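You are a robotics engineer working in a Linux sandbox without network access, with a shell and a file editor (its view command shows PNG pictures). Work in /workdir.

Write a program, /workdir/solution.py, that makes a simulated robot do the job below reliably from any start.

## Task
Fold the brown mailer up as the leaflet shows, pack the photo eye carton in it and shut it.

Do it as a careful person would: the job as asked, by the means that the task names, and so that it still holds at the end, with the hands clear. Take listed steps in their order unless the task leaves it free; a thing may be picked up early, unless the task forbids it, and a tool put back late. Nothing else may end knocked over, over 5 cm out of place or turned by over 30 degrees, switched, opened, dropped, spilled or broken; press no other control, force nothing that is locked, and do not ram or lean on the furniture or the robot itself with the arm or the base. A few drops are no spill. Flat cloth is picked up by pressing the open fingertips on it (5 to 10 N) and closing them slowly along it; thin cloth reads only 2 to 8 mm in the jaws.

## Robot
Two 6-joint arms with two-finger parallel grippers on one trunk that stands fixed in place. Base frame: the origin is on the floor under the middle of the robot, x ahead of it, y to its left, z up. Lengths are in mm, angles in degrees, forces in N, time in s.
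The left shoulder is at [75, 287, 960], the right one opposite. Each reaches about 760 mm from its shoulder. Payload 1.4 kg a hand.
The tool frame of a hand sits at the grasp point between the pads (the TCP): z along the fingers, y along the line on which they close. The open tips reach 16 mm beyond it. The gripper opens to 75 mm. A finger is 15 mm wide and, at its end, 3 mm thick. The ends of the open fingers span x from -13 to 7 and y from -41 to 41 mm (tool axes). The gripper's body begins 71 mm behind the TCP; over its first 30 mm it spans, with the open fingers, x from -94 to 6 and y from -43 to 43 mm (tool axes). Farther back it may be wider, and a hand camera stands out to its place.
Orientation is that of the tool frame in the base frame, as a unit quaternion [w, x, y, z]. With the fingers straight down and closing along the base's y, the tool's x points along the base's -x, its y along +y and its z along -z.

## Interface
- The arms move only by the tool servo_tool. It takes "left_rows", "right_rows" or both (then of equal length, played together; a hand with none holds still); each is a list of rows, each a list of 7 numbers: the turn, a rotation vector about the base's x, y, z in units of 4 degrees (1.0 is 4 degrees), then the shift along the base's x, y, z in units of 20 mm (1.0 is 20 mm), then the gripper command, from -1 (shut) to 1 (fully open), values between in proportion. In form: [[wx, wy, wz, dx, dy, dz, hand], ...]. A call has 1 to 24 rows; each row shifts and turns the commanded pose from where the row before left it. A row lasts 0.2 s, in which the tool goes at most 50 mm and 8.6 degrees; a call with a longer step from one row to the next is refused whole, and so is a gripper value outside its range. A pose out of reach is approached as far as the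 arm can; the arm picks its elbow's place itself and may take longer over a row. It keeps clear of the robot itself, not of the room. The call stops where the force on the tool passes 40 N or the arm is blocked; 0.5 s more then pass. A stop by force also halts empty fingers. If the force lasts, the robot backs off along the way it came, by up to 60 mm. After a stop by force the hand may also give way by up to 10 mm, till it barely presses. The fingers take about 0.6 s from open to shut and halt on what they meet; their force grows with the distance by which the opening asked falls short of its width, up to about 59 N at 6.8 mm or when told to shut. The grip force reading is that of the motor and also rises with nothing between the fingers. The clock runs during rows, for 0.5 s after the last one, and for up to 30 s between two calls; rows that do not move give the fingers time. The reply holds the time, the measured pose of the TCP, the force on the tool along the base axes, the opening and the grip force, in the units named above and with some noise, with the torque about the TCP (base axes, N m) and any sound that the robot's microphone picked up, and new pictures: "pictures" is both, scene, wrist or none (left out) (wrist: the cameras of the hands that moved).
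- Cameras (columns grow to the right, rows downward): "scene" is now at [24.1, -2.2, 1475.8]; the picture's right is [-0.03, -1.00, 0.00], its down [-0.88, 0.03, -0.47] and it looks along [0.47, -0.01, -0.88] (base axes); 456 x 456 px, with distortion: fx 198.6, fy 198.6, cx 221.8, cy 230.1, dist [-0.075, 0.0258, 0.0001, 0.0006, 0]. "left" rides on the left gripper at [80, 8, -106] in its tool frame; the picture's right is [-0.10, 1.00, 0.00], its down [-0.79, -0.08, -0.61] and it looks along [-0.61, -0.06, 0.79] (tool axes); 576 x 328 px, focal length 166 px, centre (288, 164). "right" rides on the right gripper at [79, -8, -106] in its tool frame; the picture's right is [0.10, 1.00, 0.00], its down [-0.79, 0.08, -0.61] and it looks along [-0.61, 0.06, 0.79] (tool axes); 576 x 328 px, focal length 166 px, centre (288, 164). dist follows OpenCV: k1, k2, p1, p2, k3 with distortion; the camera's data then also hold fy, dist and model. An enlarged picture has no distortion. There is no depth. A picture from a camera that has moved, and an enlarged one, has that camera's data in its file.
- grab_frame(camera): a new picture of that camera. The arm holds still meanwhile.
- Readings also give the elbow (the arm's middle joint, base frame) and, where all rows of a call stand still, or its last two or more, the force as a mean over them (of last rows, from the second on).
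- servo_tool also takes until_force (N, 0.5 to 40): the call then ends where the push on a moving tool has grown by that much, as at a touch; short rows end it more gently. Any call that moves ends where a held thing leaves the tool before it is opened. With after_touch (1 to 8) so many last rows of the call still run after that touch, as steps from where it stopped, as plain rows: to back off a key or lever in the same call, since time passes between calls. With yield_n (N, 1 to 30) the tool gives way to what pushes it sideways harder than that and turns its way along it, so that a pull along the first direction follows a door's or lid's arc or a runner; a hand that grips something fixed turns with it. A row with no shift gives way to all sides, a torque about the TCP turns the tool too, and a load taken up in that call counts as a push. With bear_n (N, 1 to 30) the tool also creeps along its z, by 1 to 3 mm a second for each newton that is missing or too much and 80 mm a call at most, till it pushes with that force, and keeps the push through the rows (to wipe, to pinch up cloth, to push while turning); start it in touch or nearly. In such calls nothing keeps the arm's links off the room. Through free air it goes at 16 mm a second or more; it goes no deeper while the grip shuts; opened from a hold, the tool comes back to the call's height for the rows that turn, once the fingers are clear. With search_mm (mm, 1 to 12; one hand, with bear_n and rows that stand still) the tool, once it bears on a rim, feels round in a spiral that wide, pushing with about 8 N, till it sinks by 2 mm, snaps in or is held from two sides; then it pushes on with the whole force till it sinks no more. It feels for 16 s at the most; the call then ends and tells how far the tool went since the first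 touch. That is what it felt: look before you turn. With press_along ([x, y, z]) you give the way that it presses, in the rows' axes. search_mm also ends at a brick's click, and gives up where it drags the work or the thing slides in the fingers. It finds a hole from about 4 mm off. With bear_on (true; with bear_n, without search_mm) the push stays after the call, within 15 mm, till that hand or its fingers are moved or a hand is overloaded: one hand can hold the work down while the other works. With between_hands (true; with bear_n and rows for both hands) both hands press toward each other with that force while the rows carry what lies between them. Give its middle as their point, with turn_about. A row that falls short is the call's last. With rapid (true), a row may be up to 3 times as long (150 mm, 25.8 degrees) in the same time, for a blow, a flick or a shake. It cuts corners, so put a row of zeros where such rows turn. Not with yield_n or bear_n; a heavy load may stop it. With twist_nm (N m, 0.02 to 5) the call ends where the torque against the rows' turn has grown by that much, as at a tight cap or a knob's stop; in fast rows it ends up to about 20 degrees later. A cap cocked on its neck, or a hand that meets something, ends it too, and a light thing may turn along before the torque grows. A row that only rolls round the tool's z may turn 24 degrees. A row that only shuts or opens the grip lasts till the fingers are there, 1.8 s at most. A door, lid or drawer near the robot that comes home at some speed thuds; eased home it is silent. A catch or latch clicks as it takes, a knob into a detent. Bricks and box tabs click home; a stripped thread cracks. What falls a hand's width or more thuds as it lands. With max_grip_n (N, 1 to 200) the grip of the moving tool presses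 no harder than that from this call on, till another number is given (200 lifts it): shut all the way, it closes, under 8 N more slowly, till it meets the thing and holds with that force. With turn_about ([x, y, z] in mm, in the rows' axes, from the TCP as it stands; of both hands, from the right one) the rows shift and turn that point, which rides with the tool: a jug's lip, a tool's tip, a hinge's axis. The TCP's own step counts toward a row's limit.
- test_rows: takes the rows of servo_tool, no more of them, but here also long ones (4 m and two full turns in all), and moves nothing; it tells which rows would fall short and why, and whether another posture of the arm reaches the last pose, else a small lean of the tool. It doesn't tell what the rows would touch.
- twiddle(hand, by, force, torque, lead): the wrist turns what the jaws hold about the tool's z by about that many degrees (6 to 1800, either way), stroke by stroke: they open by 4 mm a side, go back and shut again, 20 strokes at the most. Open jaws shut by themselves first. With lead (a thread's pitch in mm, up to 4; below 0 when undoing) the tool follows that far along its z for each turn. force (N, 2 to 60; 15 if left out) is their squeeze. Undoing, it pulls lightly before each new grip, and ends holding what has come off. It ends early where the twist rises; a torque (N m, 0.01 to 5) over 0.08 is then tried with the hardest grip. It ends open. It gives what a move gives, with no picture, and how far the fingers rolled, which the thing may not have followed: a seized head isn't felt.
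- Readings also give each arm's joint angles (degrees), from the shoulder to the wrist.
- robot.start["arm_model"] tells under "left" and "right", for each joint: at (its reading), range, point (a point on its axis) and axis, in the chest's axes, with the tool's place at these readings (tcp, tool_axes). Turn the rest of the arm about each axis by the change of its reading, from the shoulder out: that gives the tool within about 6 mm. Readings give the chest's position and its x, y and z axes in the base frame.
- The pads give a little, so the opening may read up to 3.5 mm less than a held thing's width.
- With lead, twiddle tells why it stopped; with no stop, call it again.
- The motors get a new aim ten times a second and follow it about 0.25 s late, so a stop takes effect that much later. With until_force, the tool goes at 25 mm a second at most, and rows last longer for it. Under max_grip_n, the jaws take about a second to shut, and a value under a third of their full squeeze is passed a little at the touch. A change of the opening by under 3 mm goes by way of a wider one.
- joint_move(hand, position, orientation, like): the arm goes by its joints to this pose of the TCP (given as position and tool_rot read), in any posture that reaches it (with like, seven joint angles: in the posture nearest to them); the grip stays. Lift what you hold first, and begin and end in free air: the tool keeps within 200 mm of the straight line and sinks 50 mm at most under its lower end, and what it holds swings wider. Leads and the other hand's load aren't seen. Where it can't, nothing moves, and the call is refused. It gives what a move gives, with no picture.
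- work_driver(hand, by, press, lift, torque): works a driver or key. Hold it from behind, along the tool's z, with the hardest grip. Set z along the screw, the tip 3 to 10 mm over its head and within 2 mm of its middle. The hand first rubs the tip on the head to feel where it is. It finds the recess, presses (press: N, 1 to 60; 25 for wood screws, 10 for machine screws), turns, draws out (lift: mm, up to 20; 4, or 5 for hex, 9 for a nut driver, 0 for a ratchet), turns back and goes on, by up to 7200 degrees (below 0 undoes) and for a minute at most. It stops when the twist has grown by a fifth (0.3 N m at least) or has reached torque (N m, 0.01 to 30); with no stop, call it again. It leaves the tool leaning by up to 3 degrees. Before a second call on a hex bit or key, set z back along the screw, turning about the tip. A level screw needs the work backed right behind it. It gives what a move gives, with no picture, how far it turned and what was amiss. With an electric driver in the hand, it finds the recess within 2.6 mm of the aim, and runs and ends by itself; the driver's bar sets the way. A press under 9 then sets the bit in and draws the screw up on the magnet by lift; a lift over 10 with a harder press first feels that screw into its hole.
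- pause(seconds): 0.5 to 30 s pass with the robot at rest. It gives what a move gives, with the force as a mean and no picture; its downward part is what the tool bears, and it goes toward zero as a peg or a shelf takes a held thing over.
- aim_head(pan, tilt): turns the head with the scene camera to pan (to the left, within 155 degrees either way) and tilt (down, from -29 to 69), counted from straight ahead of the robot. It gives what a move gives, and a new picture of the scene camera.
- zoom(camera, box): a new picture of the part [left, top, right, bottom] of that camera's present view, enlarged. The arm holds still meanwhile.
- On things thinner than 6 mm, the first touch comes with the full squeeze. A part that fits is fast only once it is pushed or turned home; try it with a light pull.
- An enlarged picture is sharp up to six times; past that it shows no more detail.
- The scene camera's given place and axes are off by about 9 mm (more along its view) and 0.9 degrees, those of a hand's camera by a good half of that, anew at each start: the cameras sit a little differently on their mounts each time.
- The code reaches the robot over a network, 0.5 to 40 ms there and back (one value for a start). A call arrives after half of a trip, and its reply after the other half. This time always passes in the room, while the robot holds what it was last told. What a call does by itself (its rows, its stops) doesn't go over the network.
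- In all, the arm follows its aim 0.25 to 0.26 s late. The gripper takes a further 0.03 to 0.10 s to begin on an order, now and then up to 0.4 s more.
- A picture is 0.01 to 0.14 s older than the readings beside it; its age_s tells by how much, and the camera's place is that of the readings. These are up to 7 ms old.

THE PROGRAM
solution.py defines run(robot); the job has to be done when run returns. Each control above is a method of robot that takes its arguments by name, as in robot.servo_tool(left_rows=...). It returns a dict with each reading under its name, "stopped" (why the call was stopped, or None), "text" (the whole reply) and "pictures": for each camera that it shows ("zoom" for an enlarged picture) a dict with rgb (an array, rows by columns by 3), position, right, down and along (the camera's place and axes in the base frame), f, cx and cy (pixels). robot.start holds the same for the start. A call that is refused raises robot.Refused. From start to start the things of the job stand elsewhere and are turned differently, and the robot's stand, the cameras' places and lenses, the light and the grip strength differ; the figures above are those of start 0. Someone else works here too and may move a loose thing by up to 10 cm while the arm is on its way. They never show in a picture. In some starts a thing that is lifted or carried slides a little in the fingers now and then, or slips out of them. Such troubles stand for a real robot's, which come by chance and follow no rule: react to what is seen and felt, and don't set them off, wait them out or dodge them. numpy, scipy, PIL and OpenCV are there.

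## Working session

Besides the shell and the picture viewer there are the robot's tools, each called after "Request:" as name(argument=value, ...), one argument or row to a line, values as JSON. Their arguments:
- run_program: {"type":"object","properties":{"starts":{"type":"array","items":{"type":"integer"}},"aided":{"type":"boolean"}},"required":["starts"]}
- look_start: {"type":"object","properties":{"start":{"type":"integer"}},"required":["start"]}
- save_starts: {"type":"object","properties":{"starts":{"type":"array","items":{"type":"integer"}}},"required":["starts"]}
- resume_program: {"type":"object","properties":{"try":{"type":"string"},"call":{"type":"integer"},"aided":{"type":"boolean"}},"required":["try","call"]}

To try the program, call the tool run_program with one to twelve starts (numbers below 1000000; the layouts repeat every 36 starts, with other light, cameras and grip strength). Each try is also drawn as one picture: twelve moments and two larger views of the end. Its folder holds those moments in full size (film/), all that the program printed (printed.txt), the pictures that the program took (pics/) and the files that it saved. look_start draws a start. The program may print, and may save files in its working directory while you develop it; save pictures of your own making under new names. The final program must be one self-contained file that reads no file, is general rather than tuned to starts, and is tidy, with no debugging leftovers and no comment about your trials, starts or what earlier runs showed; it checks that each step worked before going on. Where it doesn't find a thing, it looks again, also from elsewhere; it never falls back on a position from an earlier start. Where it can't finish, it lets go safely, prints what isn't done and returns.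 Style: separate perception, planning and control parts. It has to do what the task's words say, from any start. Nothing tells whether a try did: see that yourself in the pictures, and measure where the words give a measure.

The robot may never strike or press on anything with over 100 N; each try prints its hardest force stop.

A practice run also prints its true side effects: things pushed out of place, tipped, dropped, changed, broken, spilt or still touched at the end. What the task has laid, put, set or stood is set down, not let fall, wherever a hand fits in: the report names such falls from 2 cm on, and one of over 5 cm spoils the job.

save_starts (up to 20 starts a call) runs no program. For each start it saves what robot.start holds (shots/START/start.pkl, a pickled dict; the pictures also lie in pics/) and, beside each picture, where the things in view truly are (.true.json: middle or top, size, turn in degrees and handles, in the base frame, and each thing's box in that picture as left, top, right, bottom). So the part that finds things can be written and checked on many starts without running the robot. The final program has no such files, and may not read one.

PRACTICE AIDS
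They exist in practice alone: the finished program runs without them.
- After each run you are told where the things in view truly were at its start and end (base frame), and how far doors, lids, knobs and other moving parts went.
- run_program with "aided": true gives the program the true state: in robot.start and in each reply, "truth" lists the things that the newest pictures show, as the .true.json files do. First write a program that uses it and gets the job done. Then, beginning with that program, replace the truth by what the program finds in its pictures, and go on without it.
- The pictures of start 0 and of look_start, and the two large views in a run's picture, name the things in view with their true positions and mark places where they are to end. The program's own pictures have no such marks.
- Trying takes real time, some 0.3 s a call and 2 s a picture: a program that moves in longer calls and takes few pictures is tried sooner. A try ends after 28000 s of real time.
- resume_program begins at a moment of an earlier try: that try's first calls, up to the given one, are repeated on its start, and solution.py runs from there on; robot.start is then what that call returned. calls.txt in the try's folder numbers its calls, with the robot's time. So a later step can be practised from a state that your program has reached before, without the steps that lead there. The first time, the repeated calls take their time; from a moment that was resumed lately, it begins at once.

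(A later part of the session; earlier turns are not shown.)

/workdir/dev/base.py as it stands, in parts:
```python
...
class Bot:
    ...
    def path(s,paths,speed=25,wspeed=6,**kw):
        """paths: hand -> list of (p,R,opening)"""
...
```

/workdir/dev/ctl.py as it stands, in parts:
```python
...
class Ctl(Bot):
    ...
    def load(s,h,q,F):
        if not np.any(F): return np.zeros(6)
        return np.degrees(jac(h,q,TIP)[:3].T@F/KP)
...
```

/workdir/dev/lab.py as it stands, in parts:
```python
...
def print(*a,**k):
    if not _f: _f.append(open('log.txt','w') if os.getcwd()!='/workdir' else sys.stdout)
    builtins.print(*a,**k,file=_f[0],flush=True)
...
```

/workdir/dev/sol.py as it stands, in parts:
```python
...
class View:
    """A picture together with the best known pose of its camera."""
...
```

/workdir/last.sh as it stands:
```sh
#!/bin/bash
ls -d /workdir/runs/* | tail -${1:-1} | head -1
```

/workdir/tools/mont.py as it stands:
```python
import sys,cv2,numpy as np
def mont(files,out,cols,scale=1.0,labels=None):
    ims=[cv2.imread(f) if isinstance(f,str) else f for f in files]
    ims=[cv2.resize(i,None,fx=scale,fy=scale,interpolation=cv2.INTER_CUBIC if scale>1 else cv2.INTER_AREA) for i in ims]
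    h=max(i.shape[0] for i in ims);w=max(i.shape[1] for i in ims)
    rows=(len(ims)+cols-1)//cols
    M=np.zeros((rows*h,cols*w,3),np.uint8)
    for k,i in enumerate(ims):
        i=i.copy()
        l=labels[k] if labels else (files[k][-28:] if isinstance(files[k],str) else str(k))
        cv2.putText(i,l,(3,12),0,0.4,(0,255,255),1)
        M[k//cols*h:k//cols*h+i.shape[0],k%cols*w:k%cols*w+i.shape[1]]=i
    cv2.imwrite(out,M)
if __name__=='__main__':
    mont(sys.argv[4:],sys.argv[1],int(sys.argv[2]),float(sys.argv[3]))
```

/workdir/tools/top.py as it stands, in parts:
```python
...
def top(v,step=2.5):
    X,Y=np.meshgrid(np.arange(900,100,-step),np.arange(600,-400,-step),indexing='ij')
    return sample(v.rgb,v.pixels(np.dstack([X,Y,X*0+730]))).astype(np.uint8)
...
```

```bash
cd /workdir && cat src/a_geom.py src/b_card.py src/c_arm.py
```

```text
"""Fold the brown mailer, pack the photo eye carton in it and shut the lid.

Lengths are in mm, angles in degrees, forces in N. The parts, in order: geometry, models of the
card and of the arms, perception, planning, control, and the job itself.
"""
from collections import namedtuple

import cv2
import numpy as np
from scipy import ndimage
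from scipy.optimize import least_squares
from scipy.spatial.transform import Rotation

# ---------------------------------------------------------------------------------- geometry

EX, EY, EZ = np.eye(3)
HANDS = ('left', 'right')
OTHER = {'left': 'right', 'right': 'left'}
SIGN = {'left': -1, 'right': 1}
TABLE = 730.0


class Failure(Exception):
    """A step could not be finished."""


def vec(*values):
    return np.array(values, float)


def sin(angle):
    return np.sin(np.radians(angle))


def cos(angle):
    return np.cos(np.radians(angle))


def bearing(v):
    return np.degrees(np.arctan2(v[1], v[0]))


def wrap(angle, period=360):
    return (angle + period / 2) % period - period / 2


def unit(v):
    v = np.asarray(v, float)
    return v / (np.linalg.norm(v, axis=-1, keepdims=True) + 1e-12)


def turn(axis, angle):
    """Rotation matrix about a unit axis."""
    x, y, z = axis
    k = np.array([[0, -z, y], [z, 0, -x], [-y, x, 0]])
    return np.eye(3) + sin(angle) * k + (1 - cos(angle)) * k @ k


def from_rotvec(v):
    return turn(unit(v), np.linalg.norm(v))


def to_rotvec(rot):
    return Rotation.from_matrix(rot).as_rotvec(degrees=True)


def blend(rot0, rot1, share):
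    return from_rotvec(to_rotvec(rot1 @ rot0.T) * share) @ rot0


def axes(z, x):
    """Orientation with the given z, and with its x as near to the given one as can be."""
    z = unit(z)
    x = unit(np.asarray(x, float) - z * (z @ x))
    return np.column_stack([x, np.cross(z, x), z])


class Place:
    """A frame lying on the table top."""

    def __init__(self, x, y, yaw):
        self.origin, self.yaw, self.rot = vec(x, y, TABLE), yaw, turn(EZ, yaw)

    def world(self, points):
        return self.origin + np.asarray(points, float) @ self.rot.T

    def local(self, points):
        return (np.asarray(points, float) - self.origin) @ self.rot

    def values(self):
        return vec(*self.origin[:2], self.yaw)


# ---------------------------------------------------------------------------- model: the card
# The mailer's frame lies under the middle of its floor: x to its right, y toward its lid.

HALF = 1.5
Panel = namedtuple('Panel', 'parent hinge outward outline')


def mirrored(outline):
    return [(-x, y) for x, y in outline[::-1]]


def flipped(outline):
    return [(x, -y) for x, y in outline[::-1]]


def cut_pattern():
    """The panels of the flat blank, each with the crease that joins it to its parent."""
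    def whole(half):
        return half + mirrored(half)

    def band(half):
        return half + flipped(half)

    panels = {
        'floor': Panel(None, (0, 0), (0, 1), whole([(93, -56.5), (93, 56.5)])),
        'front': Panel('floor', (0, -56.5), (0, -1), whole(
            [(0.01, -98.3), (5.5, -99.8), (9.5, -103.8), (11, -109.3), (90, -109.3), (90, -56.5)])),
        'back': Panel('floor', (0, 56.5), (0, 1), whole([(90, 56.5), (90, 109.4)])),
        'lid': Panel('back', (0, 109.4), (0, 1), whole([(82.4, 109.4), (82.4, 218.7)])),
        'flap': Panel('lid', (0, 218.7), (0, 1), whole(
            [(77.2, 218.7), (77.2, 243), (74.5, 254), (66.5, 262.2), (56, 265)]))}
    ear = [(90, 59.5), (138.3, 59.5), (142.3, 63.5), (142.3, 91.3), (117, 105.3), (90, 107.3)]
    wing = [(82.4, 112.3), (89, 113.3), (96, 117.3), (104, 124), (112, 133.5), (119, 144.5),
            (125.8, 158), (125.8, 196.3), (82.4, 211.8)]
    outer = band([(93, -56.5), (99, -57.8), (146, -57.8)])
    top = band([(146, -53.6), (153, -53.4)])
    inner = band([(153, -53.4), (204, -50.6), (204, -39.5), (206.7, -38), (206.7, -21), (204, -19.5)])
    for side in HANDS:
        for name, parent, x, outline in (
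                ('front ear', 'front', 90, flipped(ear)), ('back ear', 'back', 90, ear),
                ('wing', 'lid', 82.4, wing), ('outer', 'floor', 93, outer),
                ('top', side + ' outer', 146, top), ('inner', side + ' top', 153, inner)):
            panels[f'{side} {name}'] = Panel(parent, (x * SIGN[side], 0), (SIGN[side], 0),
                                             outline if side == 'right' else mirrored(outline))
    return panels


PANELS = cut_pattern()
NAMES = list(PANELS)
SLOTS = [[(s * x, t * y) for x, y in ((84.5, 17.8), (89, 17.8), (89, 41.3), (84.5, 41.3))]
         for s in (1, -1) for t in (1, -1)]


def panel_poses(angles):
    """For each panel (rot, shift), which take its flat mid-plane points to the mailer's frame."""
    poses = {'floor': (np.eye(3), vec(0, 0, HALF))}
    for name in NAMES[1:]:
        panel = PANELS[name]
        rot, shift = poses[panel.parent]
        fold = turn((panel.outward[1], -panel.outward[0], 0), angles.get(name, 0.0))
        hinge = vec(*panel.hinge, 0)
        poses[name] = rot @ fold, shift + rot @ (hinge - fold @ hinge)
    return poses


def rim_samples(step=4.0):
    """Rows of (panel, x, y, outward x, outward y, joined panel or -1) along all outlines."""
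    outlines = [np.array(PANELS[name].outline, np.float32) for name in NAMES]
    loops = [(i, loop, 1) for i, loop in enumerate(outlines)]
    loops += [(0, np.array(slot, np.float32), -1) for slot in SLOTS]
    rows = []
    for index, loop, sense in loops:
        sense *= np.sign(cv2.contourArea(loop, True))
        for a, b in zip(loop, np.roll(loop, -1, 0)):
            length = np.linalg.norm(b - a)
            if length < 5:
                continue
            along = (b - a) / length
            outward = sense * vec(along[1], -along[0])
            count = max(1, int((length - 2) / step))
            for share in (np.arange(count) + 0.5) / count:
                point = a + along * (1 + share * (length - 2))
                probe = tuple(map(float, point + 0.5 * outward))
                joined = [i for i, other in enumerate(outlines)
                          if i != index and cv2.pointPolygonTest(other, probe, False) > 0]
                rows.append((index, *point, *outward, joined[0] if joined else -1))
    return np.array(rows)


RIM = rim_samples()


# ---------------------------------------------------------------------------- model: the arms
# An arm's pose is that of its tip: the point midway between the ends of its fingers.

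TIP = vec(0, 0, 16)
NO_FORCE = np.zeros(3)
Sighting = namedtuple('Sighting', 'joints lead mount position rot weight')


class Arm:
    """Kinematics of one arm, and the errors between what its motors read and where it truly is."""
    LOW = vec(-148, -88, 2, -88, 2, -118)
    HIGH = vec(173, 118, 175, 88, 178, 118)
    LINKS = np.array([[20, 0, 0], [0, 0, 264], [-60, 0, 245], [0, 0, 74], [0, 0, 0], [44, 0, 182.3]])
    CENTRES = np.array([[0, 0, 0], [0, 0, 132], [-54, 0, 122], [0, 0, 55], [0, 0, 35], [0, 0, 90]])
    MASSES = vec(0.15, 1.47, 0.98, 0.47, 0.4, 0.8)
    STIFFNESS = vec(80, 80, 80, 10, 10, 10)            # N m per radian
    FRICTION = vec(0.37, 0.47, 0.4, 0.62, 0.65, 0.62)  # lead of the command that starts an unloaded joint
    BINDING = vec(0.086, 0.086, 0.086, 0.38, 0.38, 0.38)  # and its growth for each N m of load
    SAG = vec(0, 0.039, 0.084, 0.254, 0.579, 0)        # degrees per N m of weight
    PLAY = vec(0.175, 0.071, 0.031, 0.05, 0.104, 0.062)
    # Balls that cover the arm: link, middle in the link's frame, radius.
    BALLS = np.array([
        (1, 0, 0, 130, 45), (1, 0, 0, 200, 45), (2, 0, 0, 0, 60), (2, -55, 0, 40, 52), (2, -60, 0, 100, 42),
        (2, -60, 0, 150, 40), (2, -60, 0, 200, 38), (2, -60, 0, 245, 38), (3, -42, 0, 28, 34), (3, -45, 0, 74, 33),
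        (3, -72, 0, 74, 37), (4, 0, 0, -12, 35), (4, 0, 0, 25, 32), (4, 0, 0, 55, 33),
        *[(5, x, y, 95, 26) for x in (-30, 0, 30) for y in (-27, 27)], (5, 12, 0, 130, 32), (5, 36, 0, 160, 16),
        (5, 55, 0, 45, 12), (5, 90, 0, 50, 12), (5, 126, 0, 55, 24)])
    # Unknown at the start: joint offsets, camera shift and turn, shoulder shift and turn.
    USUAL = vec(*[0] * 16, -0.75, 0)
    SPREAD = vec(0.5, 0.5, 0.5, 2.5, 2, 1.5, 4, 4, 4, 0.5, 0.5, 0.5, 16, 14, 8, 0.3, 0.4, 1)

    def __init__(self, hand, shoulder):
        self.sign, self.shoulder = SIGN[hand], np.asarray(shoulder, float)
        self.errors, self.sightings = self.USUAL.copy(), []

    def links(self, q):
        """Each joint's point and axis and each link's orientation, then the tip."""
        s, point, rot = self.sign, self.shoulder, np.eye(3)
        points, spins, rots = [], [], []
        for axis, angle, link in zip((s * EZ, EY, EY, EY, s * EX, s * EZ), q - vec(0, 0, 0, 0, 90, 0),
                                     self.LINKS):
            points.append(point)
            spins.append(rot @ axis)
            rot = rot @ turn(axis, angle)
            rots.append(rot)
            point = point + rot @ link
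        return np.array(points), np.array(spins), np.array(rots), point

    def forward(self, q):
        _, _, rots, tip = self.links(q)
        return tip, rots[-1]

    def spheres(self, q):
        points, _, rots, _ = self.links(q)
        link = self.BALLS[:, 0]
        return points[link] + np.einsum('kij,kj->ki', rots[link], self.BALLS[:, 1:4]), self.BALLS[:, 4]

    def inverse(self, tip, rot):
        """Joint angles for a pose, and how far they are from the nearest limit."""
        wrist = tip - rot @ self.LINKS[5] - self.shoulder
        heading = bearing(wrist)
        r = turn(EZ, -heading) @ rot
        pitch = (bearing((r[2, 2], r[0, 2])) + 60) % 360 - 60
        out, up = np.hypot(*wrist[:2]) - 20 - 74 * sin(pitch), wrist[2] - 74 * cos(pitch)
        upper, lower, span = 264, np.hypot(60, 245), np.hypot(out, up)
        bend = np.degrees(np.arccos(np.clip((span**2 - upper**2 - lower**2) / (2 * upper * lower), -1, 1)))
        shoulder = bearing((up, out)) - bearing((upper + lower * cos(bend), lower * sin(bend)))
        elbow = bend + bearing((245, 60))
        q = vec(self.sign * heading, shoulder, elbow, pitch - shoulder - elbow,
                90 - self.sign * np.degrees(np.arcsin(np.clip(r[1, 2], -1, 1))),
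                self.sign * bearing((r[1, 1], r[1, 0])))
        return q, min((q - self.LOW).min(), (self.HIGH - q).min(), 0.7 * (upper + lower - span))

    def weight(self, q):
        """The torque of the arm's weight about each joint."""
        points, spins, rots, _ = self.links(q)
        centres = points + np.einsum('kij,kj->ki', rots, self.CENTRES)
        mass = np.cumsum(self.MASSES[::-1])[::-1, None]
        moment = np.cumsum((self.MASSES[:, None] * centres)[::-1], 0)[::-1] - mass * points
        return (np.cross(moment, -0.00981 * EZ) * spins).sum(1)

    def sag(self, q):
        return self.SAG * self.weight(q)

    def levers(self, q):
        """The tip's shift for a radian of each joint."""
        points, spins, _, tip = self.links(q)
        return np.cross(spins, tip - points)

    def give(self, q, force):
        """The lead of the command over the joints that makes the tip push with this force."""
        return np.degrees(self.levers(q) @ force / 1000 / self.STIFFNESS)

    def friction(self, q, force=NO_FORCE):
        return self.FRICTION + self.BINDING * np.abs(self.weight(q) - self.levers(q) @ force / 1000)

    def bearable(self, goal, force):
        """The force, scaled down till the lead that it takes does not count as a blocked arm."""
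        q, _ = self.readings(goal.tip, goal.rot)
        (tip0, rot0), (tip1, rot1) = self.forward(q), self.forward(q + self.give(q, force))
        return force * min(1, 88 / np.linalg.norm(tip1 - tip0), 13 / np.linalg.norm(to_rotvec(rot1 @ rot0.T)))

    def true_pose(self, q, lead, errors=None):
        """Where the tip truly is at these readings; lead is the command less the reading."""
        errors = self.errors if errors is None else errors
        tip, rot = self.forward(q + errors[:6] + self.sag(q) - self.PLAY * np.clip(lead / self.friction(q), -1, 1))
        lean = from_rotvec(errors[15:])
        return self.shoulder + errors[12:15] + lean @ (tip - self.shoulder), lean @ rot

    def readings(self, tip, rot):
        """The readings at which the tip truly has this pose, and their margin to the limits."""
        lean = from_rotvec(self.errors[15:])
        q, margin = self.inverse(self.shoulder + (tip - self.shoulder - self.errors[12:15]) @ lean, lean.T @ rot)
        q = q - self.errors[:6] - self.sag(q)
        return q, min((q - self.LOW).min(), (self.HIGH - q).min(), margin + 3)

    def camera_pose(self, q, lead, mount, errors=None):
        errors = self.errors if errors is None else errors
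        tip, rot = self.true_pose(q, lead, errors)
        return tip + rot @ (mount[0] + errors[6:9]), rot @ from_rotvec(errors[9:12]) @ mount[1]

    def learn(self, sighting):
        """Refit the errors to all measured poses of the hand's camera."""
        self.sightings.append(sighting)

        def misfit(errors):
            rows = [(errors - self.USUAL) / self.SPREAD]
            for seen in self.sightings:
                position, rot = self.camera_pose(seen.joints, seen.lead, seen.mount, errors)
                rows.append(seen.weight @ np.r_[position - seen.position, to_rotvec(rot @ seen.rot.T)])
            return np.concatenate(rows)

        fit = least_squares(misfit, self.errors, x_scale=self.SPREAD, max_nfev=4)
        self.errors = fit.x
        return np.sqrt(np.mean(fit.fun[-6:] ** 2))
```

```bash
cd /workdir && cat src/d_see.py src/e_plan.py src/f_ctl.py
```

```text
# -------------------------------------------------------------------------------- perception

class View:
    """A picture together with the best known pose of its camera."""

    def __init__(self, picture):
        self.rgb = picture['rgb']
        self.position = np.array(picture['position'], float)
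        self.rot = axes(picture['along'], np.array(picture['right'], float))
        self.focal = vec(picture['f'], picture.get('fy') or picture['f'])
        self.centre = vec(picture['cx'], picture['cy']) - 0.5
        self.dist = picture.get('dist')
        self.colours()

    def colours(self):
        """Balance the colours on the grey of the table, then mark card and gripper."""
        smooth = cv2.GaussianBlur(self.rgb.astype(np.float32), (0, 0), 0.7)
        light = smooth.mean(2)
        warmth = (smooth[..., 0] + 8) / (smooth[..., 2] + 8)
        bright = light > 0.6 * np.percentile(light, 97)
        coolest = np.percentile(warmth[bright], 8)
        grey = np.median(smooth[bright & (warmth < 1.12 * coolest) & (warmth > 0.95 * coolest)], 0)
        self.tint = smooth / grey
        red, green, blue = self.tint.transpose(2, 0, 1)
        self.light, self.chroma = self.tint.mean(2), red - blue
        self.strength = self.chroma / (red + 0.05)
        self.hue = (green - blue) / np.maximum(self.chroma, 1e-3)
        self.brown = ((self.strength > 0.15) & (self.strength < 0.72) & (self.hue > 0.25) & (self.hue < 0.95)
                      & (self.light > 0.22))
        dark = ((self.light < 0.56) & (self.strength < 0.15)).astype(np.uint8)
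        self.dark = cv2.morphologyEx(dark, cv2.MORPH_OPEN, np.ones((5, 5), np.uint8)) > 0

    def nudge(self, change):
        self.position = self.position + change[:3]
        self.rot = from_rotvec(change[3:]) @ self.rot

    def depth(self, points):
        return (points - self.position) @ self.rot[:, 2]

    def pixels(self, points, change=None):
        position, rot = self.position, self.rot
        if change is not None:
            position, rot = position + change[:3], from_rotvec(change[3:]) @ rot
        seen = (np.asarray(points, float) - position) @ rot
        flat = seen[..., :2] / np.maximum(seen[..., 2:], 1.0)
        if self.dist is not None:
            r2 = np.minimum((flat**2).sum(-1, keepdims=True), 4.0)
            flat = flat * (1 + self.dist[0] * r2 + self.dist[1] * r2**2)
        return self.centre + self.focal * flat

    def inside(self, pixels, border=3):
        return ((pixels >= border) & (pixels < vec(*self.light.shape[::-1]) - 1 - border)).all(-1)


def sample(image, pixels):
    grid = np.asarray(pixels, np.float32).reshape(len(pixels), -1, 2)
    values = cv2.remap(image.astype(np.float32), grid, None, cv2.INTER_LINEAR, borderMode=cv2.BORDER_REPLICATE)
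    return values.reshape(pixels.shape[:-1] + image.shape[2:])


def peak(response, steps, reach):
    """Offset and height of the best response in each row, favouring the near ones."""
    best = np.argmax(response * (1 - 0.5 * (steps / reach) ** 2), 1).clip(1, len(steps) - 2)
    before, at, after = (response[np.arange(len(best)), best + k] for k in (-1, 0, 1))
    fine = np.clip(0.5 * (before - after) / np.minimum(before - 2 * at + after, -1e-6), -1, 1)
    return steps[best] + (steps[1] - steps[0]) * fine, at


def match_outline(view, points, outward, change, reach):
    """Where the card ends along the normal of each outline point of the flat blank."""
    pixels = view.pixels(points, change)
    along = unit(view.pixels(points + 0.5 * np.cross(EZ, outward), change) - pixels)
    normal = view.pixels(points + 0.5 * outward, change) - pixels
    normal = unit(normal - along * (normal * along).sum(1, keepdims=True))
    steps = np.arange(-reach - 1, reach + 1.01, 0.5)
    line = pixels[:, None] + steps[:, None] * normal[:, None]
    chroma = sample(view.chroma, line)
    drop, steps, line = chroma[:, :-4] - chroma[:, 4:], steps[2:-2], line[:, 2:-2]
    drop[sample(view.dark, line + 3 * normal[:, None]) > 0.1] = 0
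    drop[sample(view.brown, line - 2 * normal[:, None]) < 0.5] = 0
    offset, height = peak(drop, steps, reach)
    found = (view.depth(points) > 30) & view.inside(pixels) & (height > 0.05) & (sample(view.dark, pixels) < 0.5)
    return (pixels + offset[:, None] * normal)[found], normal[found], found


def robust_step(misfit, values, centre, spread, scale, share):
    """One reweighted Gauss-Newton step; gives the new values and their information matrix."""
    residual = misfit(values)
    slope = np.array([(misfit(values + 0.01 * e) - residual) / 0.01 for e in np.eye(len(values))]).T
    weight = share / (1 + (residual / scale) ** 2) ** 2 / scale**2
    information = slope.T @ (weight[:, None] * slope) + np.diag(spread**-2.0)
    pull = slope.T @ (weight * residual) + (values - centre) / spread**2
    return values - np.linalg.solve(information, pull), information


def locate_camera(view, place):
    """Correct a view's pose by the outline of the flat blank; gives its covariance, or None."""
    rim = RIM[RIM[:, 5] < 0]
    points = place.world(np.c_[rim[:, 1:3], np.full(len(rim), 2 * HALF)])
    outward = np.c_[rim[:, 3:5], np.zeros(len(rim))] @ place.rot.T
    change, spread = np.zeros(6), vec(15, 15, 15, 4, 4, 4)
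    for reach in (30, 24, 16, 10, 6, 4, 2.5, 2, 2):
        targets, normals, found = match_outline(view, points, outward, change, reach)
        if found.sum() < 40:
            return None

        def misfit(values):
            return ((view.pixels(points[found], values) - targets) * normals).sum(1)

        for _ in range(3):
            change, information = robust_step(misfit, change, 0, spread, reach / 4, 0.25 if reach < 5 else 0.05)
    if (np.abs(misfit(change)) < 0.7).sum() < 110:
        return None
    view.nudge(change)
    return np.linalg.inv(information)


# ---------------------------------------------------------------------------------- planning

Goal = namedtuple('Goal', 'tip rot opening force', defaults=(None,) * 4)
STAND = 150.0


def card_grid(step=9.0):
    """Rows of (panel, x, y) that cover the blank."""
    rows = [RIM[::2, :3]]
    for index, name in enumerate(NAMES):
        outline = np.array(PANELS[name].outline, np.float32)
        (x0, y0), (x1, y1) = outline.min(0), outline.max(0)
        rows.append([(index, x, y) for x in np.arange(x0 + 3.5, x1, step) for y in np.arange(y0 + 3.5, y1, step)
                     if cv2.pointPolygonTest(outline, (float(x), float(y)), False) > 0])
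    return np.vstack(rows)


GRID = card_grid()


def card_points(angles, rows=GRID, lift=0.0):
    """Where these rows of (panel, x, y) lie in the mailer's frame."""
    poses = panel_poses(angles)
    rots, shifts = (np.array([poses[name][k] for name in NAMES]) for k in (0, 1))
    index = rows[:, 0].astype(int)
    return np.einsum('kij,kj->ki', rots[index], np.c_[rows[:, 1:3], np.full(len(rows), lift)]) + shifts[index]


def hand_gap(goal, points):
    """About how far each point is from the fingers, the gripper's body and the camera."""
    x, y, z = ((points - goal.tip) @ goal.rot).T
    depth, aside = -z, np.abs(y) - goal.opening / 2
    finger = np.max([-depth, depth - 90, x - 7, 0.71 * (-x - 8 - depth), -aside, 0.95 * (aside - 3 - 0.32 * depth)], 0)
    body = np.max([85 - depth, depth - 190, x - 7, -x - 94, np.abs(y) - 48], 0)
    camera = np.max([np.abs(depth - 130) - 18, -x, x - 100, np.abs(y) - 22], 0)
    return np.min([finger, body, camera], 0)


def arm_balls(arm, goal):
    """The balls of an arm at a goal, and its margin to the joint limits and to the robot's stand."""
    q, margin = arm.readings(goal.tip, goal.rot)
    centres, radii = arm.spheres(q + arm.errors[:6])
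    lead = q + arm.give(q, NO_FORCE if goal.force is None else goal.force)
    aimed = arm.spheres(lead)[0]
    room = np.maximum(aimed[:, 0] - STAND, aimed[:, 2] - 910) - radii
    return centres + arm.errors[12:15], radii, min(margin, (lead - Arm.LOW).min(), (Arm.HIGH - lead).min()), room.min()


def ball_gap(first, second):
    return (np.linalg.norm(first[0][:, None] - second[0], axis=2) - first[1][:, None] - second[1]).min()


# ----------------------------------------------------------------------------------- control

class Hands:
    """Moves the fingertips along true paths in spite of soft, sticky joints."""

    def __init__(self, robot):
        self.robot, self.reply = robot, robot.start
        self.arms, self.command, self.goal, self.bias = {}, {}, {}, {}
        for hand in HANDS:
            points = robot.start['arm_model'][hand]['point']
            self.arms[hand] = Arm(hand, vec(*points[0][:2], points[1][2]) + robot.start['chest position'])
            self.restart(hand, self.opening(hand))

    def restart(self, hand, opening):
        """Take the present pose as the command, as the robot does at the start and after a stop."""
        self.command[hand] = *self.read_pose(hand), opening
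        self.goal[hand] = Goal(*self.pose(hand), opening, NO_FORCE)
        self.bias[hand] = np.zeros(6)

    def read_pose(self, hand):
        w, x, y, z = self.reply[hand + '_tool_rot']
        rot = Rotation.from_quat([x, y, z, w]).as_matrix()
        return self.reply[hand + '_position'] + rot @ TIP, rot

    def joints(self, hand):
        """The joint readings, refined by the finer reading of the tip's place."""
        arm, q = self.arms[hand], np.delete(self.reply[hand + '_joint angles'], 2)
        levers = np.radians(arm.levers(q))
        return q + levers @ np.linalg.solve(levers.T @ levers + 4 * np.eye(3), self.read_pose(hand)[0] - arm.forward(q)[0])

    def lead(self, hand):
        return self.arms[hand].inverse(*self.command[hand][:2])[0] - self.joints(hand)

    def pose(self, hand):
        return self.arms[hand].true_pose(self.joints(hand), self.lead(hand))

    def tip(self, hand):
        return self.pose(hand)[0]

    def opening(self, hand):
        return self.reply[hand + '_opening']

    def send(self, steps, **options):
        """Play lists of (joint command, opening), one list for each hand and all of one length."""
        poses = {hand: [self.command[hand]] for hand in steps}
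        for step in zip(*steps.values()):
            ends = {hand: (*self.arms[hand].forward(np.clip(q, Arm.LOW + 0.5, Arm.HIGH - 0.5)), opening)
                    for hand, (q, opening) in zip(steps, step)}
            count = max(self.pieces(poses[hand][-1], ends[hand], 44, 8) for hand in steps)
            for hand in steps:
                (tip0, rot0, open0), (tip1, rot1, open1) = poses[hand][-1], ends[hand]
                poses[hand] += [(tip0 + (tip1 - tip0) * s, blend(rot0, rot1, s), open0 + (open1 - open0) * s)
                                for s in np.arange(1, count + 1) / count]
        total = len(next(iter(poses.values()))) - 1
        for first in range(0, total, 24):
            batch = {hand: path[first:first + 25] for hand, path in poses.items()}
            rows = {hand + '_rows': [self.row(a, b) for a, b in zip(path, path[1:])] for hand, path in batch.items()}
            self.reply = self.robot.servo_tool(**rows, pictures='none', **options)
            for hand, path in batch.items():
                self.command[hand] = path[-1]
            if self.reply['stopped'] or 'would meet' in self.reply['text']:
                for hand in steps:
                    self.restart(hand, self.command[hand][2])
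                return False
        return True

    @staticmethod
    def pieces(start, end, length, angle):
        return int(np.ceil(max(np.linalg.norm(end[0] - start[0]) / length,
                               np.linalg.norm(to_rotvec(end[1] @ start[1].T)) / angle, 1)))

    @staticmethod
    def row(start, end):
        shift = end[0] - end[1] @ TIP - start[0] + start[1] @ TIP
        return [*map(float, to_rotvec(end[1] @ start[1].T) / 4), *map(float, shift / 20),
                float(np.clip(end[2] / 37.5 - 1, -1, 1))]

    def follow(self, paths, speed=20, spin=6, **options):
        """Run through lists of goals; the command leads each joint by its friction and its load."""
        steps = {hand: [] for hand in paths}
        last = {hand: self.arms[hand].readings(*self.pose(hand))[0] for hand in paths}
        for index in range(max(map(len, paths.values()))):
            ends = {hand: Goal(*(old if new is None else new
                                 for old, new in zip(self.goal[hand], path[min(index, len(path) - 1)])))
                    for hand, path in paths.items()}
            count = max(max(self.pieces(self.goal[hand], end, speed, spin),
                            int(np.linalg.norm(end.force - self.goal[hand].force) / 4))
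                        for hand, end in ends.items())
            for hand, end in ends.items():
                arm, start = self.arms[hand], self.goal[hand]
                for s in np.arange(1, count + 1) / count:
                    q, _ = arm.readings(start.tip + (end.tip - start.tip) * s, blend(start.rot, end.rot, s))
                    force = start.force + (end.force - start.force) * s
                    lead = (arm.friction(q, force) + Arm.PLAY) * np.tanh((q - last[hand]) / 0.12)
                    lead += arm.give(q, force) + self.bias[hand]
                    steps[hand].append((q + lead, start.opening + (end.opening - start.opening) * s))
                    last[hand] = q
                self.goal[hand] = end
        return self.send(steps, **options)

    def move(self, hand, *goals, **options):
        return self.follow({hand: goals}, **options)

    def settle(self, hand, tolerance=1.2, tries=4, free=None):
        """Work off the remaining error, except along the free direction; what a load took stays as bias."""
        arm, goal = self.arms[hand], self.goal[hand]
        for attempt in range(tries + 1):
            tip, rot = self.pose(hand)
            error = goal.tip - tip
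            if free is not None:
                error -= free * (error @ free)
            if np.linalg.norm(error) < tolerance or attempt == tries:
                return np.linalg.norm(error)
            q = self.joints(hand)
            missing = arm.readings(tip + error, goal.rot)[0] - arm.readings(tip, rot)[0]
            load, friction = arm.give(q, goal.force), arm.friction(q, goal.force)
            lead, way = self.lead(hand) - load - self.bias[hand], np.sign(missing)
            loaded = lead * way > 1.3 * friction
            self.bias[hand] = self.bias[hand] + np.where(loaded, lead - 1.3 * friction * way, 0)
            lead = np.where(lead * way > 0.6 * friction, way * np.minimum(lead * way, 1.3 * friction),
                            0.85 * friction * way)
            lead = np.where(np.abs(missing) > 0.08, missing + lead, 0.5 * (self.lead(hand) - load - self.bias[hand]))
            self.send({hand: [(q + lead + load + self.bias[hand], goal.opening)]})

    def hand_view(self, hand):
        """A picture of the hand's camera, and the camera's nominal pose on the tool."""
        view = View(self.robot.grab_frame(camera=hand)['pictures'][hand])
        tip, rot = self.read_pose(hand)
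        mount = (view.position - tip) @ rot, rot.T @ view.rot
        view.position, view.rot = self.arms[hand].camera_pose(self.joints(hand), self.lead(hand), mount)
        return view, mount
```

```bash
cd /workdir && cat dev/lab.py show.sh build.py; cat solution.py
```

```text
import sys,pickle,glob,os,time,builtins
import sol
from sol import *
np.set_printoptions(precision=1,suppress=True,linewidth=200)
_f=[]
def print(*a,**k):
    if not _f: _f.append(open('log.txt','w') if os.getcwd()!='/workdir' else sys.stdout)
    builtins.print(*a,**k,file=_f[0],flush=True)
sol.print=print
TN={'left outer wall':'left outer','left wall top':'left top','left inner wall':'left inner','right outer wall':'right outer','right wall top':'right top','right inner wall':'right inner','front wall':'front','back wall':'back','lid':'lid','tuck flap':'flap','left lid wing':'left wing','right lid wing':'right wing','left front ear':'left front ear','right front ear':'right front ear','left back ear':'left back ear','right back ear':'right back ear'}
AB=dict(zip(TN.values(),'Lo Lt Li Ro Rt Ri F B lid flap Lw Rw LF RF LB RB'.split()))
def truth(r): return {t['name']:t for t in r.get('truth',[])}
def tangles(r):
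    T=truth(r); return {a:T['brown mailer '+k]['now'] for k,a in TN.items() if 'brown mailer '+k in T}
def tplace(r):
    T=truth(r); m=T.get('brown mailer')
    if m is None: return None
    A=[(0,0)];B=[m['centre'][:2]]
    for k,v in(('left outer wall',(-93,0)),('right outer wall',(93,0)),('front wall',(0,-56.5)),('back wall',(0,56.5))):
        t=T.get('brown mailer '+k)
        if t: A.append(v);B.append(t['pivot'][:2])
    A=np.array(A,float);B=np.array(B,float); a=A-A.mean(0);b=B-B.mean(0)
    y=np.radians(m['yaw']); s=(a[:,0]*b[:,1]-a[:,1]*b[:,0]).sum()+4000*np.sin(y); c=(a*b).sum()+4000*np.cos(y)
    yaw=np.degrees(np.arctan2(s,c)); return Place(*(B.mean(0)-turn(EZ,yaw)[:2,:2]@A.mean(0)),yaw)
def extra(r): return [l for l in r['text'].split('\n') if not l.startswith(('left_','right_','chest','head','time','left joints','right joints','stops so far'))]
def fa(a): return ' '.join(f'{AB[k]}={v:.0f}' for k,v in a.items() if abs(v)>1.5)
class Rob:
    """counts calls"""
    def __init__(s,robot,n=0): s._r=robot; s.n=n; s.start=robot.start; s.Refused=robot.Refused; s.last=robot.start
    def __getattr__(s,k):
        f=getattr(s._r,k)
        def g(**a):
            r=f(**a); s.n+=1; s.last=r
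            if k=='servo_tool':
                e=extra(r)
                with open('kin.txt','a') as fk:
                    for h in HANDS: fk.write(' '.join(map(str,[SIGN[h],*r[h+'_joint angles'],*r[h+'_position'],*r[h+'_tool_rot'],*r['chest position'],*np.ravel(r['chest axes'])]))+'\n')
                if r['stopped'] or e: print(f'   #{s.n} !',r['stopped'],*[x[:150] for x in e])
            return r
        return g
class Lab:
    def __init__(s,robot,run=None,n=0):
        s.rob=Rob(robot,n); s.angles={}; s.data={}
        if run is None:
            s.H=Hands(s.rob); s.M=tplace(robot.start); s.scene=View(robot.start['pictures']['scene'])
        else:
            d,s.M,s.scene,s.angles,s.data=pickle.load(open(glob.glob(f'/workdir/runs/{run}*/state{n}.pkl')[0],'rb'))
            s.H=Hands.__new__(Hands); s.H.__dict__.update(d); s.H.robot=s.rob
        old=Arm.readings
        def readings(a,tip,rot):
            q,m=old(a,tip,rot)
            if m<0 and s.rob.n!=s.warned: s.warned=s.rob.n; print('   IK!',a.sign,s.M.local(tip),q,f'{m:.1f}')
            return q,m
        s.warned=-1; Arm.readings=readings
    def save(s):
        d=dict(s.H.__dict__); d.pop('robot'); pickle.dump((d,s.M,s.scene,s.angles,s.data),open(f'state{s.rob.n}.pkl','wb')); print('== saved',s.rob.n)
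    def take(s,r,move):
        s.angles.update(tangles(r)); P=tplace(r)
        if P is not None:
            s.P=P; s.tilt=truth(r)['brown mailer'].get('tilt')
            if move: s.M=P
        return P
    def zoom(s,p=(0,0,40),size=330,move=False):
        P=s.M.world(p); u,v=s.scene.pixels(P); h=size/2*s.scene.focal[0]/s.scene.depth(P)
        r=s.rob.zoom(camera='scene',box=[int(u-h),int(v-h),int(u+h),int(v+h)]); s.take(r,move); return r
    def st(s,h,tag='',cam=None,finger=0,move=False):
        H=s.H; t=''
        if cam:
            r=s.zoom(move=move) if cam=='z' else s.rob.grab_frame(camera=h if cam=='w' else cam); P=s.take(r,move)
            t=fa(s.angles)+(f' | dM {s.M.local(P.origin)[:2]} {wrap(P.yaw-s.M.yaw):.1f} t{s.tilt}' if P else '')
        p,R=H.pose(h); g=H.goal[h]
        print(f'#{s.rob.n}',tag,h[0],s.M.local(p+finger*R[:,1]*H.opening(h)/2),'e',(p-g.tip)@s.M.rot,f'{np.linalg.norm(to_rotvec(R@g.rot.T)):.0f}d o{H.opening(h):.0f} gap{s.gap():.0f} F',(np.array(H.reply[h+'_ft_force'])@s.M.rot).round(),t)
    def hold(s,h,p,b,x,F=(0,0,-20),o=0,up=30):
        H=s.H; H.move(h,s.G((p[0],p[1],up),b,x,o,(0,0,0)),speed=25); H.settle(h,2); H.move(h,s.G((p[0],p[1],3)),speed=8)
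        f=H.arms[h].bearable(H.goal[h],s.M.rot@vec(*F)); H.move(h,Goal(force=f)); s.st(h,f'hold {f@s.M.rot}')
    def lift(s,h,dz=35):
        H=s.H; H.move(h,Goal(force=NO_FORCE),Goal(H.goal[h].tip+EZ*dz))
    def gap(s): return ball_gap(*[arm_balls(s.H.arms[h],Goal(*s.H.pose(h))) for h in HANDS])
    def G(s,p=None,back=None,x=None,o=None,F=None,finger=0):
        R=None if back is None else s.M.rot@axes(-vec(*back),vec(*x))
        tip=None if p is None else s.M.world(p)
        if finger: tip=tip-finger*R[:,1]*o/2
        return Goal(tip,R,o,None if F is None else s.M.rot@vec(*F))
    def calibrate(s):
        H=s.H; R0=axes(-EZ,-EX); park={'left':vec(230,480,930),'right':vec(250,-450,930)}
        H.follow({h:[Goal(park[h],R0,0)] for h in HANDS},speed=35)
        for h in HANDS:
            a=H.arms[h]; c=s.M.world((0,20,0)); rad=unit((c-a.shoulder)*[1,1,0]); tan=np.cross(EZ,rad); r0=(c-a.shoulder)@rad
            for out,side,roll,dr,dt,z in((30,0,0,0,0,120),(12,25,70,-40,-50,70),(45,0,85,30,60,70),(12,-25,-70,-40,50,70),(45,0,-85,30,-60,70),(10,0,0,-30,0,50)):
                R=axes(-EZ+rad*np.tan(np.radians(out))+tan*np.tan(np.radians(side)),-rad)@turn(EZ,roll)
                p=c+rad*(np.clip(r0+dr,330,460 if out<20 else 560)-r0)+tan*dt+EZ*z
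                H.move(h,Goal(p,R),speed=35,spin=7); H.move(h,Goal())
                v,mount=H.hand_view(h); C=locate_camera(v,s.M)
                if C is None: print('cal fail'); continue
                W=np.linalg.inv(np.linalg.cholesky(C+np.diag(vec(.5,.5,.4,.09,.09,.08)**2)))
                chi=a.learn(Sighting(H.joints(h),H.lead(h),mount,v.position,v.rot,W))
            print(h,a.errors,f'{chi:.1f}')
            H.move(h,Goal(p+EZ*100),Goal(park[h],R0),speed=35)

class Off:
    """offline checks"""
    G=Lab.G
    def __init__(s,x=342,y=111,yaw=-88.5):
        s.M=Place(x,y,yaw); s.arms={h:Arm(h,(60,-300*SIGN[h],960)) for h in HANDS}
        for a in s.arms.values(): a.errors=a.errors*0
    def chk(s,gl,gr,angles=None,skip=()):
        B=[arm_balls(s.arms[h],g) if g else None for h,g in zip(HANDS,(gl,gr))]; t=''
        for h,g,b in zip(HANDS,(gl,gr),B):
            if g is None: continue
            u=(b[0]-vec(534,293,730))@turn(EZ,-39); lf=np.maximum(-u[:,1]*.81+u[:,2]*.59,np.abs(u[:,0])-210)-b[1]
            t+=f'{h[0]}: lim{b[2]:4.0f} stand{b[3]:4.0f} leaf{lf.min():4.0f} '
            if angles is not None:
                keep=np.array([NAMES[int(i)] not in skip for i in GRID[:,0]]); P=s.M.world(card_points(angles))[keep]; d=hand_gap(g,P); far=np.linalg.norm(P-g.tip,axis=1)>12; d[~far]=99
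                t+=f'card{d.min():4.0f} {NAMES[int(GRID[keep][d.argmin(),0])]:15s}'
        if gl and gr: t+=f' gap{ball_gap(*B):4.0f}'
        return t
#!/bin/bash
cd /workdir; D=$(./last.sh); tail -${1:-60} $D/log.txt | cut -c1-${W:-200}; tail -5 $D/printed.txt | cut -c1-200
F=$(ls $D/pics/*zoom.png 2>/dev/null | tail -${4:-12}); [ -n "$F" ] && python3 tools/mont.py v/a.png ${2:-4} ${3:-0.75} $F; true
import glob,sys
src=''.join(open(f).read() for f in sorted(glob.glob('/workdir/src/[a-z]_*.py')))
open('/workdir/dev/sol.py','w').write(src)
if len(sys.argv)>1: open('/workdir/solution.py','w').write(src)
print(len(src.split('\n')),'lines')
import sys; sys.path.insert(0,'/workdir/dev')
from lab import *
def run(robot):
    L=Lab(robot,'030',59); H=L.H; G=L.G; h='right'; print(H.bias[h]); H.bias[h]*=0
    fs=1 if (axes(-EZ,-EY)[:,1]@EX)>0 else -1
    def fin(): p,R=H.pose(h); return L.M.local(p+fs*R[:,1]*H.opening(h)/2+7*R[:,0])
    for l,F,Fz in ((20,5,-2),(20,3,-1),(20,5,-4)):
            def sc(x,z,t,F,Fz=0,y=180,o=75): return G((x,y,z+7*sin(l)*cos(t)),(sin(t),-sin(l)*cos(t),cos(t)*cos(l)),(0,-1,0),o,(-F,0,Fz),finger=fs)
            H.move(h,sc(133,12,6,0),sc(133,-1,6,0,-2),speed=6); a=fin()
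            H.move(h,sc(126,-1,6,0,-1),sc(126,-1,6,F,Fz),speed=3); print('==',l,F,Fz,a,fin(),(np.array(H.reply[h+'_ft_force'])@L.M.rot).round())
            for t in (20,32,44,54):
                H.move(h,sc(126,3*sin(t)-1,t,F,Fz),spin=4); b=fin()
                r=L.rob.grab_frame(camera=h); P=L.take(r,False)
                print(t,b,'W',L.angles['right wing'],L.M.local(P.origin)[:2] if P else '',(np.array(H.reply[h+'_ft_force'])@L.M.rot).round())
            H.move(h,sc(140,2,45,0),sc(140,30,20,0),sc(112,30,6,0),sc(117,1,6,0,-2),sc(117,15,6,0),speed=8)
```

```bash
cd /workdir && ls start0/pics pics runs v | head -100; ls runs/030_start14 runs/030_start14/pics | head -60; cat runs/030_start14/solution.py
```

```text
pics:

runs:
002_start1
003_start3
004_start3
005_start3
006_start5
007_start8
008_start4
009_start8
010_start8
011_start8
012_start8
013_start8
014_start8
015_start8
016_start8
017_start16
017_start5
018_start16
019_start16
020_start16
021_start14
022_start14
023_start14
024_start14
025_start14
026_start14
027_start14
028_start14
029_start14
030_start14
031_start14
032_start14
033_start14

start0/pics:
000_left.json
000_left.png
000_right.json
000_right.png
000_scene.json
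000_scene.png

v:
017_start16.png
017_start5.png
a.png
b.png
blank_raw.png
runs/030_start14:
calls.txt
film
film.png
log.txt
pics
printed.txt
solution.py
state59.pkl

runs/030_start14/pics:
076_right.json
076_right.png
078_right.json
078_right.png
import sys; sys.path.insert(0,'/workdir/dev')
from lab import *
def run(robot):
    L=Lab(robot,'029',48); H=L.H; G=L.G; h='right'
    fs=1 if (axes(-EZ,-EY)[:,1]@EX)>0 else -1; l=18
    def sc(x,z,t,F,Fz=0,y=180,o=75): return G((x,y,z+7*sin(l)*cos(t)),(sin(t),-sin(l)*cos(t),cos(t)*cos(l)),(0,-1,0),o,(-F,0,Fz),finger=fs)
    hb,hx=(-.1,-.17,.97),(-.5,-.87,0)
    H.follow({'left':[G((-65,140,110),hb,hx,0),G((-65,140,30))],h:[sc(135,110,6,0),sc(135,20,6,0)]},speed=35)
    L.hold('left',(-65,140),hb,hx,(3,1,-20))
    H.settle(h,2); H.move(h,sc(135,-1,6,0,-2),speed=6); L.st(h,'down',finger=fs); L.save()
    H.move(h,sc(126,-1,6,0,-2),sc(126,-1,6,5,-1),speed=3); L.st(h,'push',None,fs)
    def arc(a,t,F): return sc(82.4+43.4*cos(a),43.4*sin(a),t,F)
    H.move(h,arc(15,6,5),arc(30,8,5),arc(42,12,4),arc(45,14,0),speed=5); L.st(h,'flick','w',fs)
    H.move(h,sc(140,30,30,0),sc(140,8,45,0),sc(138,-1,45,0,-1),speed=10); L.st(h,'back','w',fs)
    if L.angles['right wing']<3: return
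    H.move(h,sc(97,-1,45,1,-1),speed=6); L.st(h,'under','z',fs); L.save()
    def pin(th,la,w,o=0,u=12):
        R,t=panel_poses({'back':th,'lid':la-th,'right wing':w})['right wing']
        return G(R@vec(82.4+u,177,0)+t,R@vec(1,-.2,0),R@vec(0,-1,0),o,(0,0,0))
    H.move(h,sc(94,5,45,0,o=60),sc(93,7,45,0,o=30),sc(92.5,7.5,45,0,o=12),pin(0,0,45),speed=6); H.move(h,Goal(),Goal()); L.st(h,'pinched','z'); print(H.reply['right_grasp_force'],H.opening(h))
    L.lift('left'); L.hold('left',(-55,-32),(-.15,-.1,.95),(-1,0,0),(0,1,-20))
    L.save()
    for th,la in((30,15),(60,20),(90,25),(120,30),(140,30),(152,30)):
        H.move(h,pin(th,la,50),speed=8,spin=3); L.st(h,f'{th} {la-th}','z')
    L.save()
```

View /workdir/start0/pics/000_scene.png

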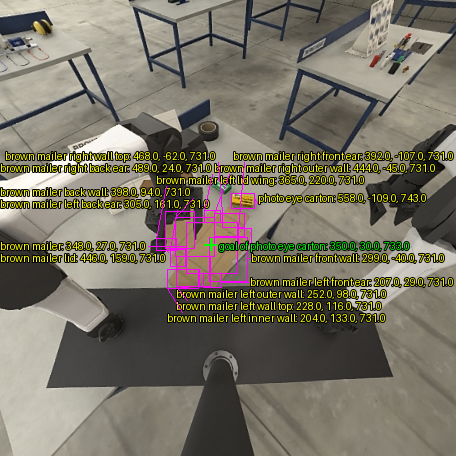

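```bash
cd /workdir && cat tools/top.py && python3 tools/top.py 14 0 3 8 && cat runs/033_start14/log.txt && cat runs/030_start14/log.txt
```

```text
import sys; sys.path.insert(0,'/workdir/dev'); sys.path.insert(0,'/workdir/tools')
from lab import *
from mont import mont
def top(v,step=2.5):
    X,Y=np.meshgrid(np.arange(900,100,-step),np.arange(600,-400,-step),indexing='ij')
    return sample(v.rgb,v.pixels(np.dstack([X,Y,X*0+730]))).astype(np.uint8)
if __name__=='__main__':
    ims=[];ss=[int(a) for a in sys.argv[1:]]
    for s in ss:
        st=pickle.load(open(f'/workdir/shots/{s}/start.pkl','rb')); im=top(View(st['pictures']['scene']))[...,::-1].copy()
        for x in range(200,900,100):
            for y in range(-300,600,100): cv2.circle(im,(int((600-y)/2.5),int((900-x)/2.5)),2 if (x,y)==(400,0) else 1,(0,0,255),-1)
        ims.append(im)
    mont(ims,'/workdir/v/a.png',4,1,labels=[str(s) for s in ss])
[ 0.   0.   0.3 -0.1  0.1  0. ]
== 20 5 -2 [137.7 169.9  -0.5] [122.9 170.   -0.2] [ 11. -10.   1.]
20 [123.7 170.2   1.2] W 0.9 [ 0.1 -0. ] [-0.  6.  1.]
32 [123.9 170.3   2.2] W 1.6 [ 0.1 -0. ] [0. 5. 0.]
44 [124.3 170.1   2.2] W 2.0 [ 0.1 -0. ] [4. 1. 5.]
54 [124.4 170.1   2.7] W 2.3 [ 0.1 -0. ] [4. 1. 5.]
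== 20 3 -1 [135.5 166.5  -0.5] [133.  166.3  -0.2] [ 3. -4.  3.]
20 [125.1 168.6   1.1] W -0.0 [ 0.1 -0. ] [-4.  6. -1.]
32 [123.8 173.8   1.7] W 0.2 [ 0.1 -0. ] [-2.  7. -1.]
44 [123.7 174.9   2.2] W 0.2 [ 0.1 -0. ] [2. 1. 4.]
54 [123.6 174.9   2.8] W 0.5 [ 0.1 -0. ] [1. 0. 3.]
== 20 5 -4 [132.8 170.9  -0.5] [127.7 169.9  -0.2] [ 8. -8.  6.]
20 [124.9 169.5   0.7] W -0.0 [0.1 0.2] [-1.  5.  4.]
32 [125.7 169.8   2. ] W -0.0 [0.1 0.2] [1. 5. 3.]
44 [124.4 173.7   1.8] W 0.0 [0.1 0.2] [ 3. -0.  7.]
54 [124.7 174.    2.2] W 0.4 [0.1 0.2] [4. 0. 6.]
#54 hold [  3.   1. -20.] l [-63.7 138.7   0.9] e [ 1.3 -1.3 -2.1] 0d o0 gap39 F [-2.  1. 15.] 
#59 down r [136.9 175.5   1.5] e [ 2.  -4.5 -0.2] 1d o75 gap39 F [ 0. -2.  7.] 
== saved 59
#60 push r [123.1 175.2   2.6] e [-2.8 -5.2  1.4] 1d o75 gap27 F [ 5. -3.  2.] 
#62 flick r [112.  173.9  25.5] e [-0.9 -5.6 -7.1] 1d o75 gap37 F [-5.  9. -2.]  | dM [ 0.1 -0. ] 0.2 t0
#64 back r [144.6 179.5   3. ] e [5.9 0.3 1.7] 2d o75 gap110 F [ 4. -5.  6.]  | dM [ 0.1 -0. ] 0.2 t0
```

View /workdir/v/a.png

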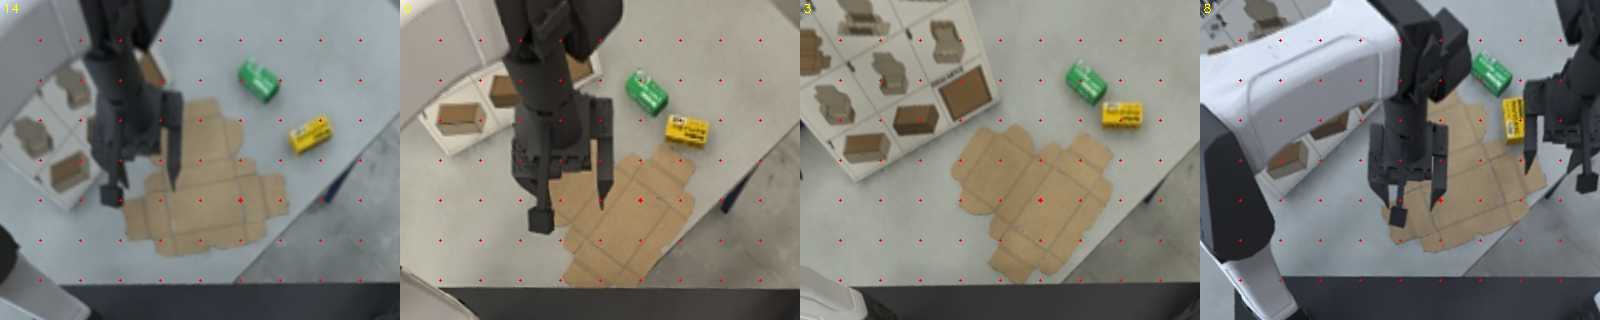

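```bash
cd /workdir
python3 - <<'E'
import json,glob,numpy as np
t=json.load(open(glob.glob('shots/14/pics/*scene.true.json')[0]))
for x in t['things']:
    if 'mailer ' not in x['name']: print({k:v for k,v in x.items() if k!='box'})
print([k for k in t])
for s in range(18):
    t=json.load(open(glob.glob(f'shots/{s}/pics/*scene.true.json')[0]))['things']
    T={x['name']:x for x in t}
    print(s,[(k[:8],[int(a) for a in v['centre'][:2]],int(v.get('yaw',0))) for k,v in T.items() if 'mailer ' not in k and 'centre' in v and 'goal' not in k])
E
```

```text
{'name': 'brown mailer', 'centre': [382.0, 86.0, 731.0], 'size': [186.0, 113.0, 3.0], 'yaw': -81.0, 'tilt': 0, 'foot_top_z': [730.0, 733.0]}
{'name': 'photo eye carton', 'centre': [549.0, -175.0, 743.0], 'size': [95.0, 48.0, 26.0], 'yaw': 117.0, 'tilt': 0, 'foot_top_z': [730.0, 756.0]}
['time_s', 'things']
0 [('brown ma', [348, 27], -37), ('photo ey', [558, -109], 79)]
1 [('brown ma', [435, 113], -81), ('photo ey', [650, -155], 32)]
2 [('brown ma', [330, 95], -31), ('photo ey', [527, -189], -68)]
3 [('brown ma', [381, -27], -36), ('photo ey', [602, -206], 87), ('leaflet', [637, 324], -62)]
4 [('brown ma', [377, 166], -13), ('photo ey', [664, -98], 39)]
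5 [('brown ma', [405, 133], -58), ('photo ey', [579, -113], -149)]
6 [('brown ma', [499, 119], 18), ('photo ey', [634, -73], -117)]
7 [('brown ma', [396, 133], -56), ('photo ey', [572, -61], 79)]
8 [('brown ma', [393, -56], -69), ('photo ey', [570, -178], -173)]
9 [('brown ma', [263, 36], -35), ('photo ey', [553, -154], -144)]
10 [('brown ma', [376, 81], 15), ('photo ey', [524, -151], -152)]
11 [('brown ma', [360, -55], -55), ('photo ey', [531, -270], 168)]
12 [('brown ma', [262, 99], -25), ('photo ey', [529, -119], -109)]
13 [('brown ma', [393, 168], -80), ('photo ey', [558, -59], -128)]
14 [('brown ma', [382, 86], -81), ('photo ey', [549, -175], 117)]
15 [('brown ma', [346, 192], -65), ('photo ey', [676, -92], -143)]
16 [('brown ma', [370, 98], -34), ('photo ey', [521, -144], 138)]
17 [('brown ma', [414, 113], -25), ('photo ey', [643, -137], 58)]
```

```bash
cd /workdir && cat > /tmp/t.py <<'E'
import sys; sys.path.insert(0,'/workdir/tools')
from top import *
ims=[]
for s in (14,3,6):
    st=pickle.load(open(f'/workdir/shots/{s}/start.pkl','rb')); im=top(View(st['pictures']['scene']),1.8)[...,::-1].copy()
    for x in range(200,900,100):
        for y in range(-300,600,100): cv2.circle(im,(int((600-y)/1.8),int((900-x)/1.8)),3 if (x,y)==(400,0) else 1,(0,0,255),-1)
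    ims.append(im)
mont(ims,'/workdir/v/a.png',3,1)
E
python3 /tmp/t.py
```

```text
(no output)
```

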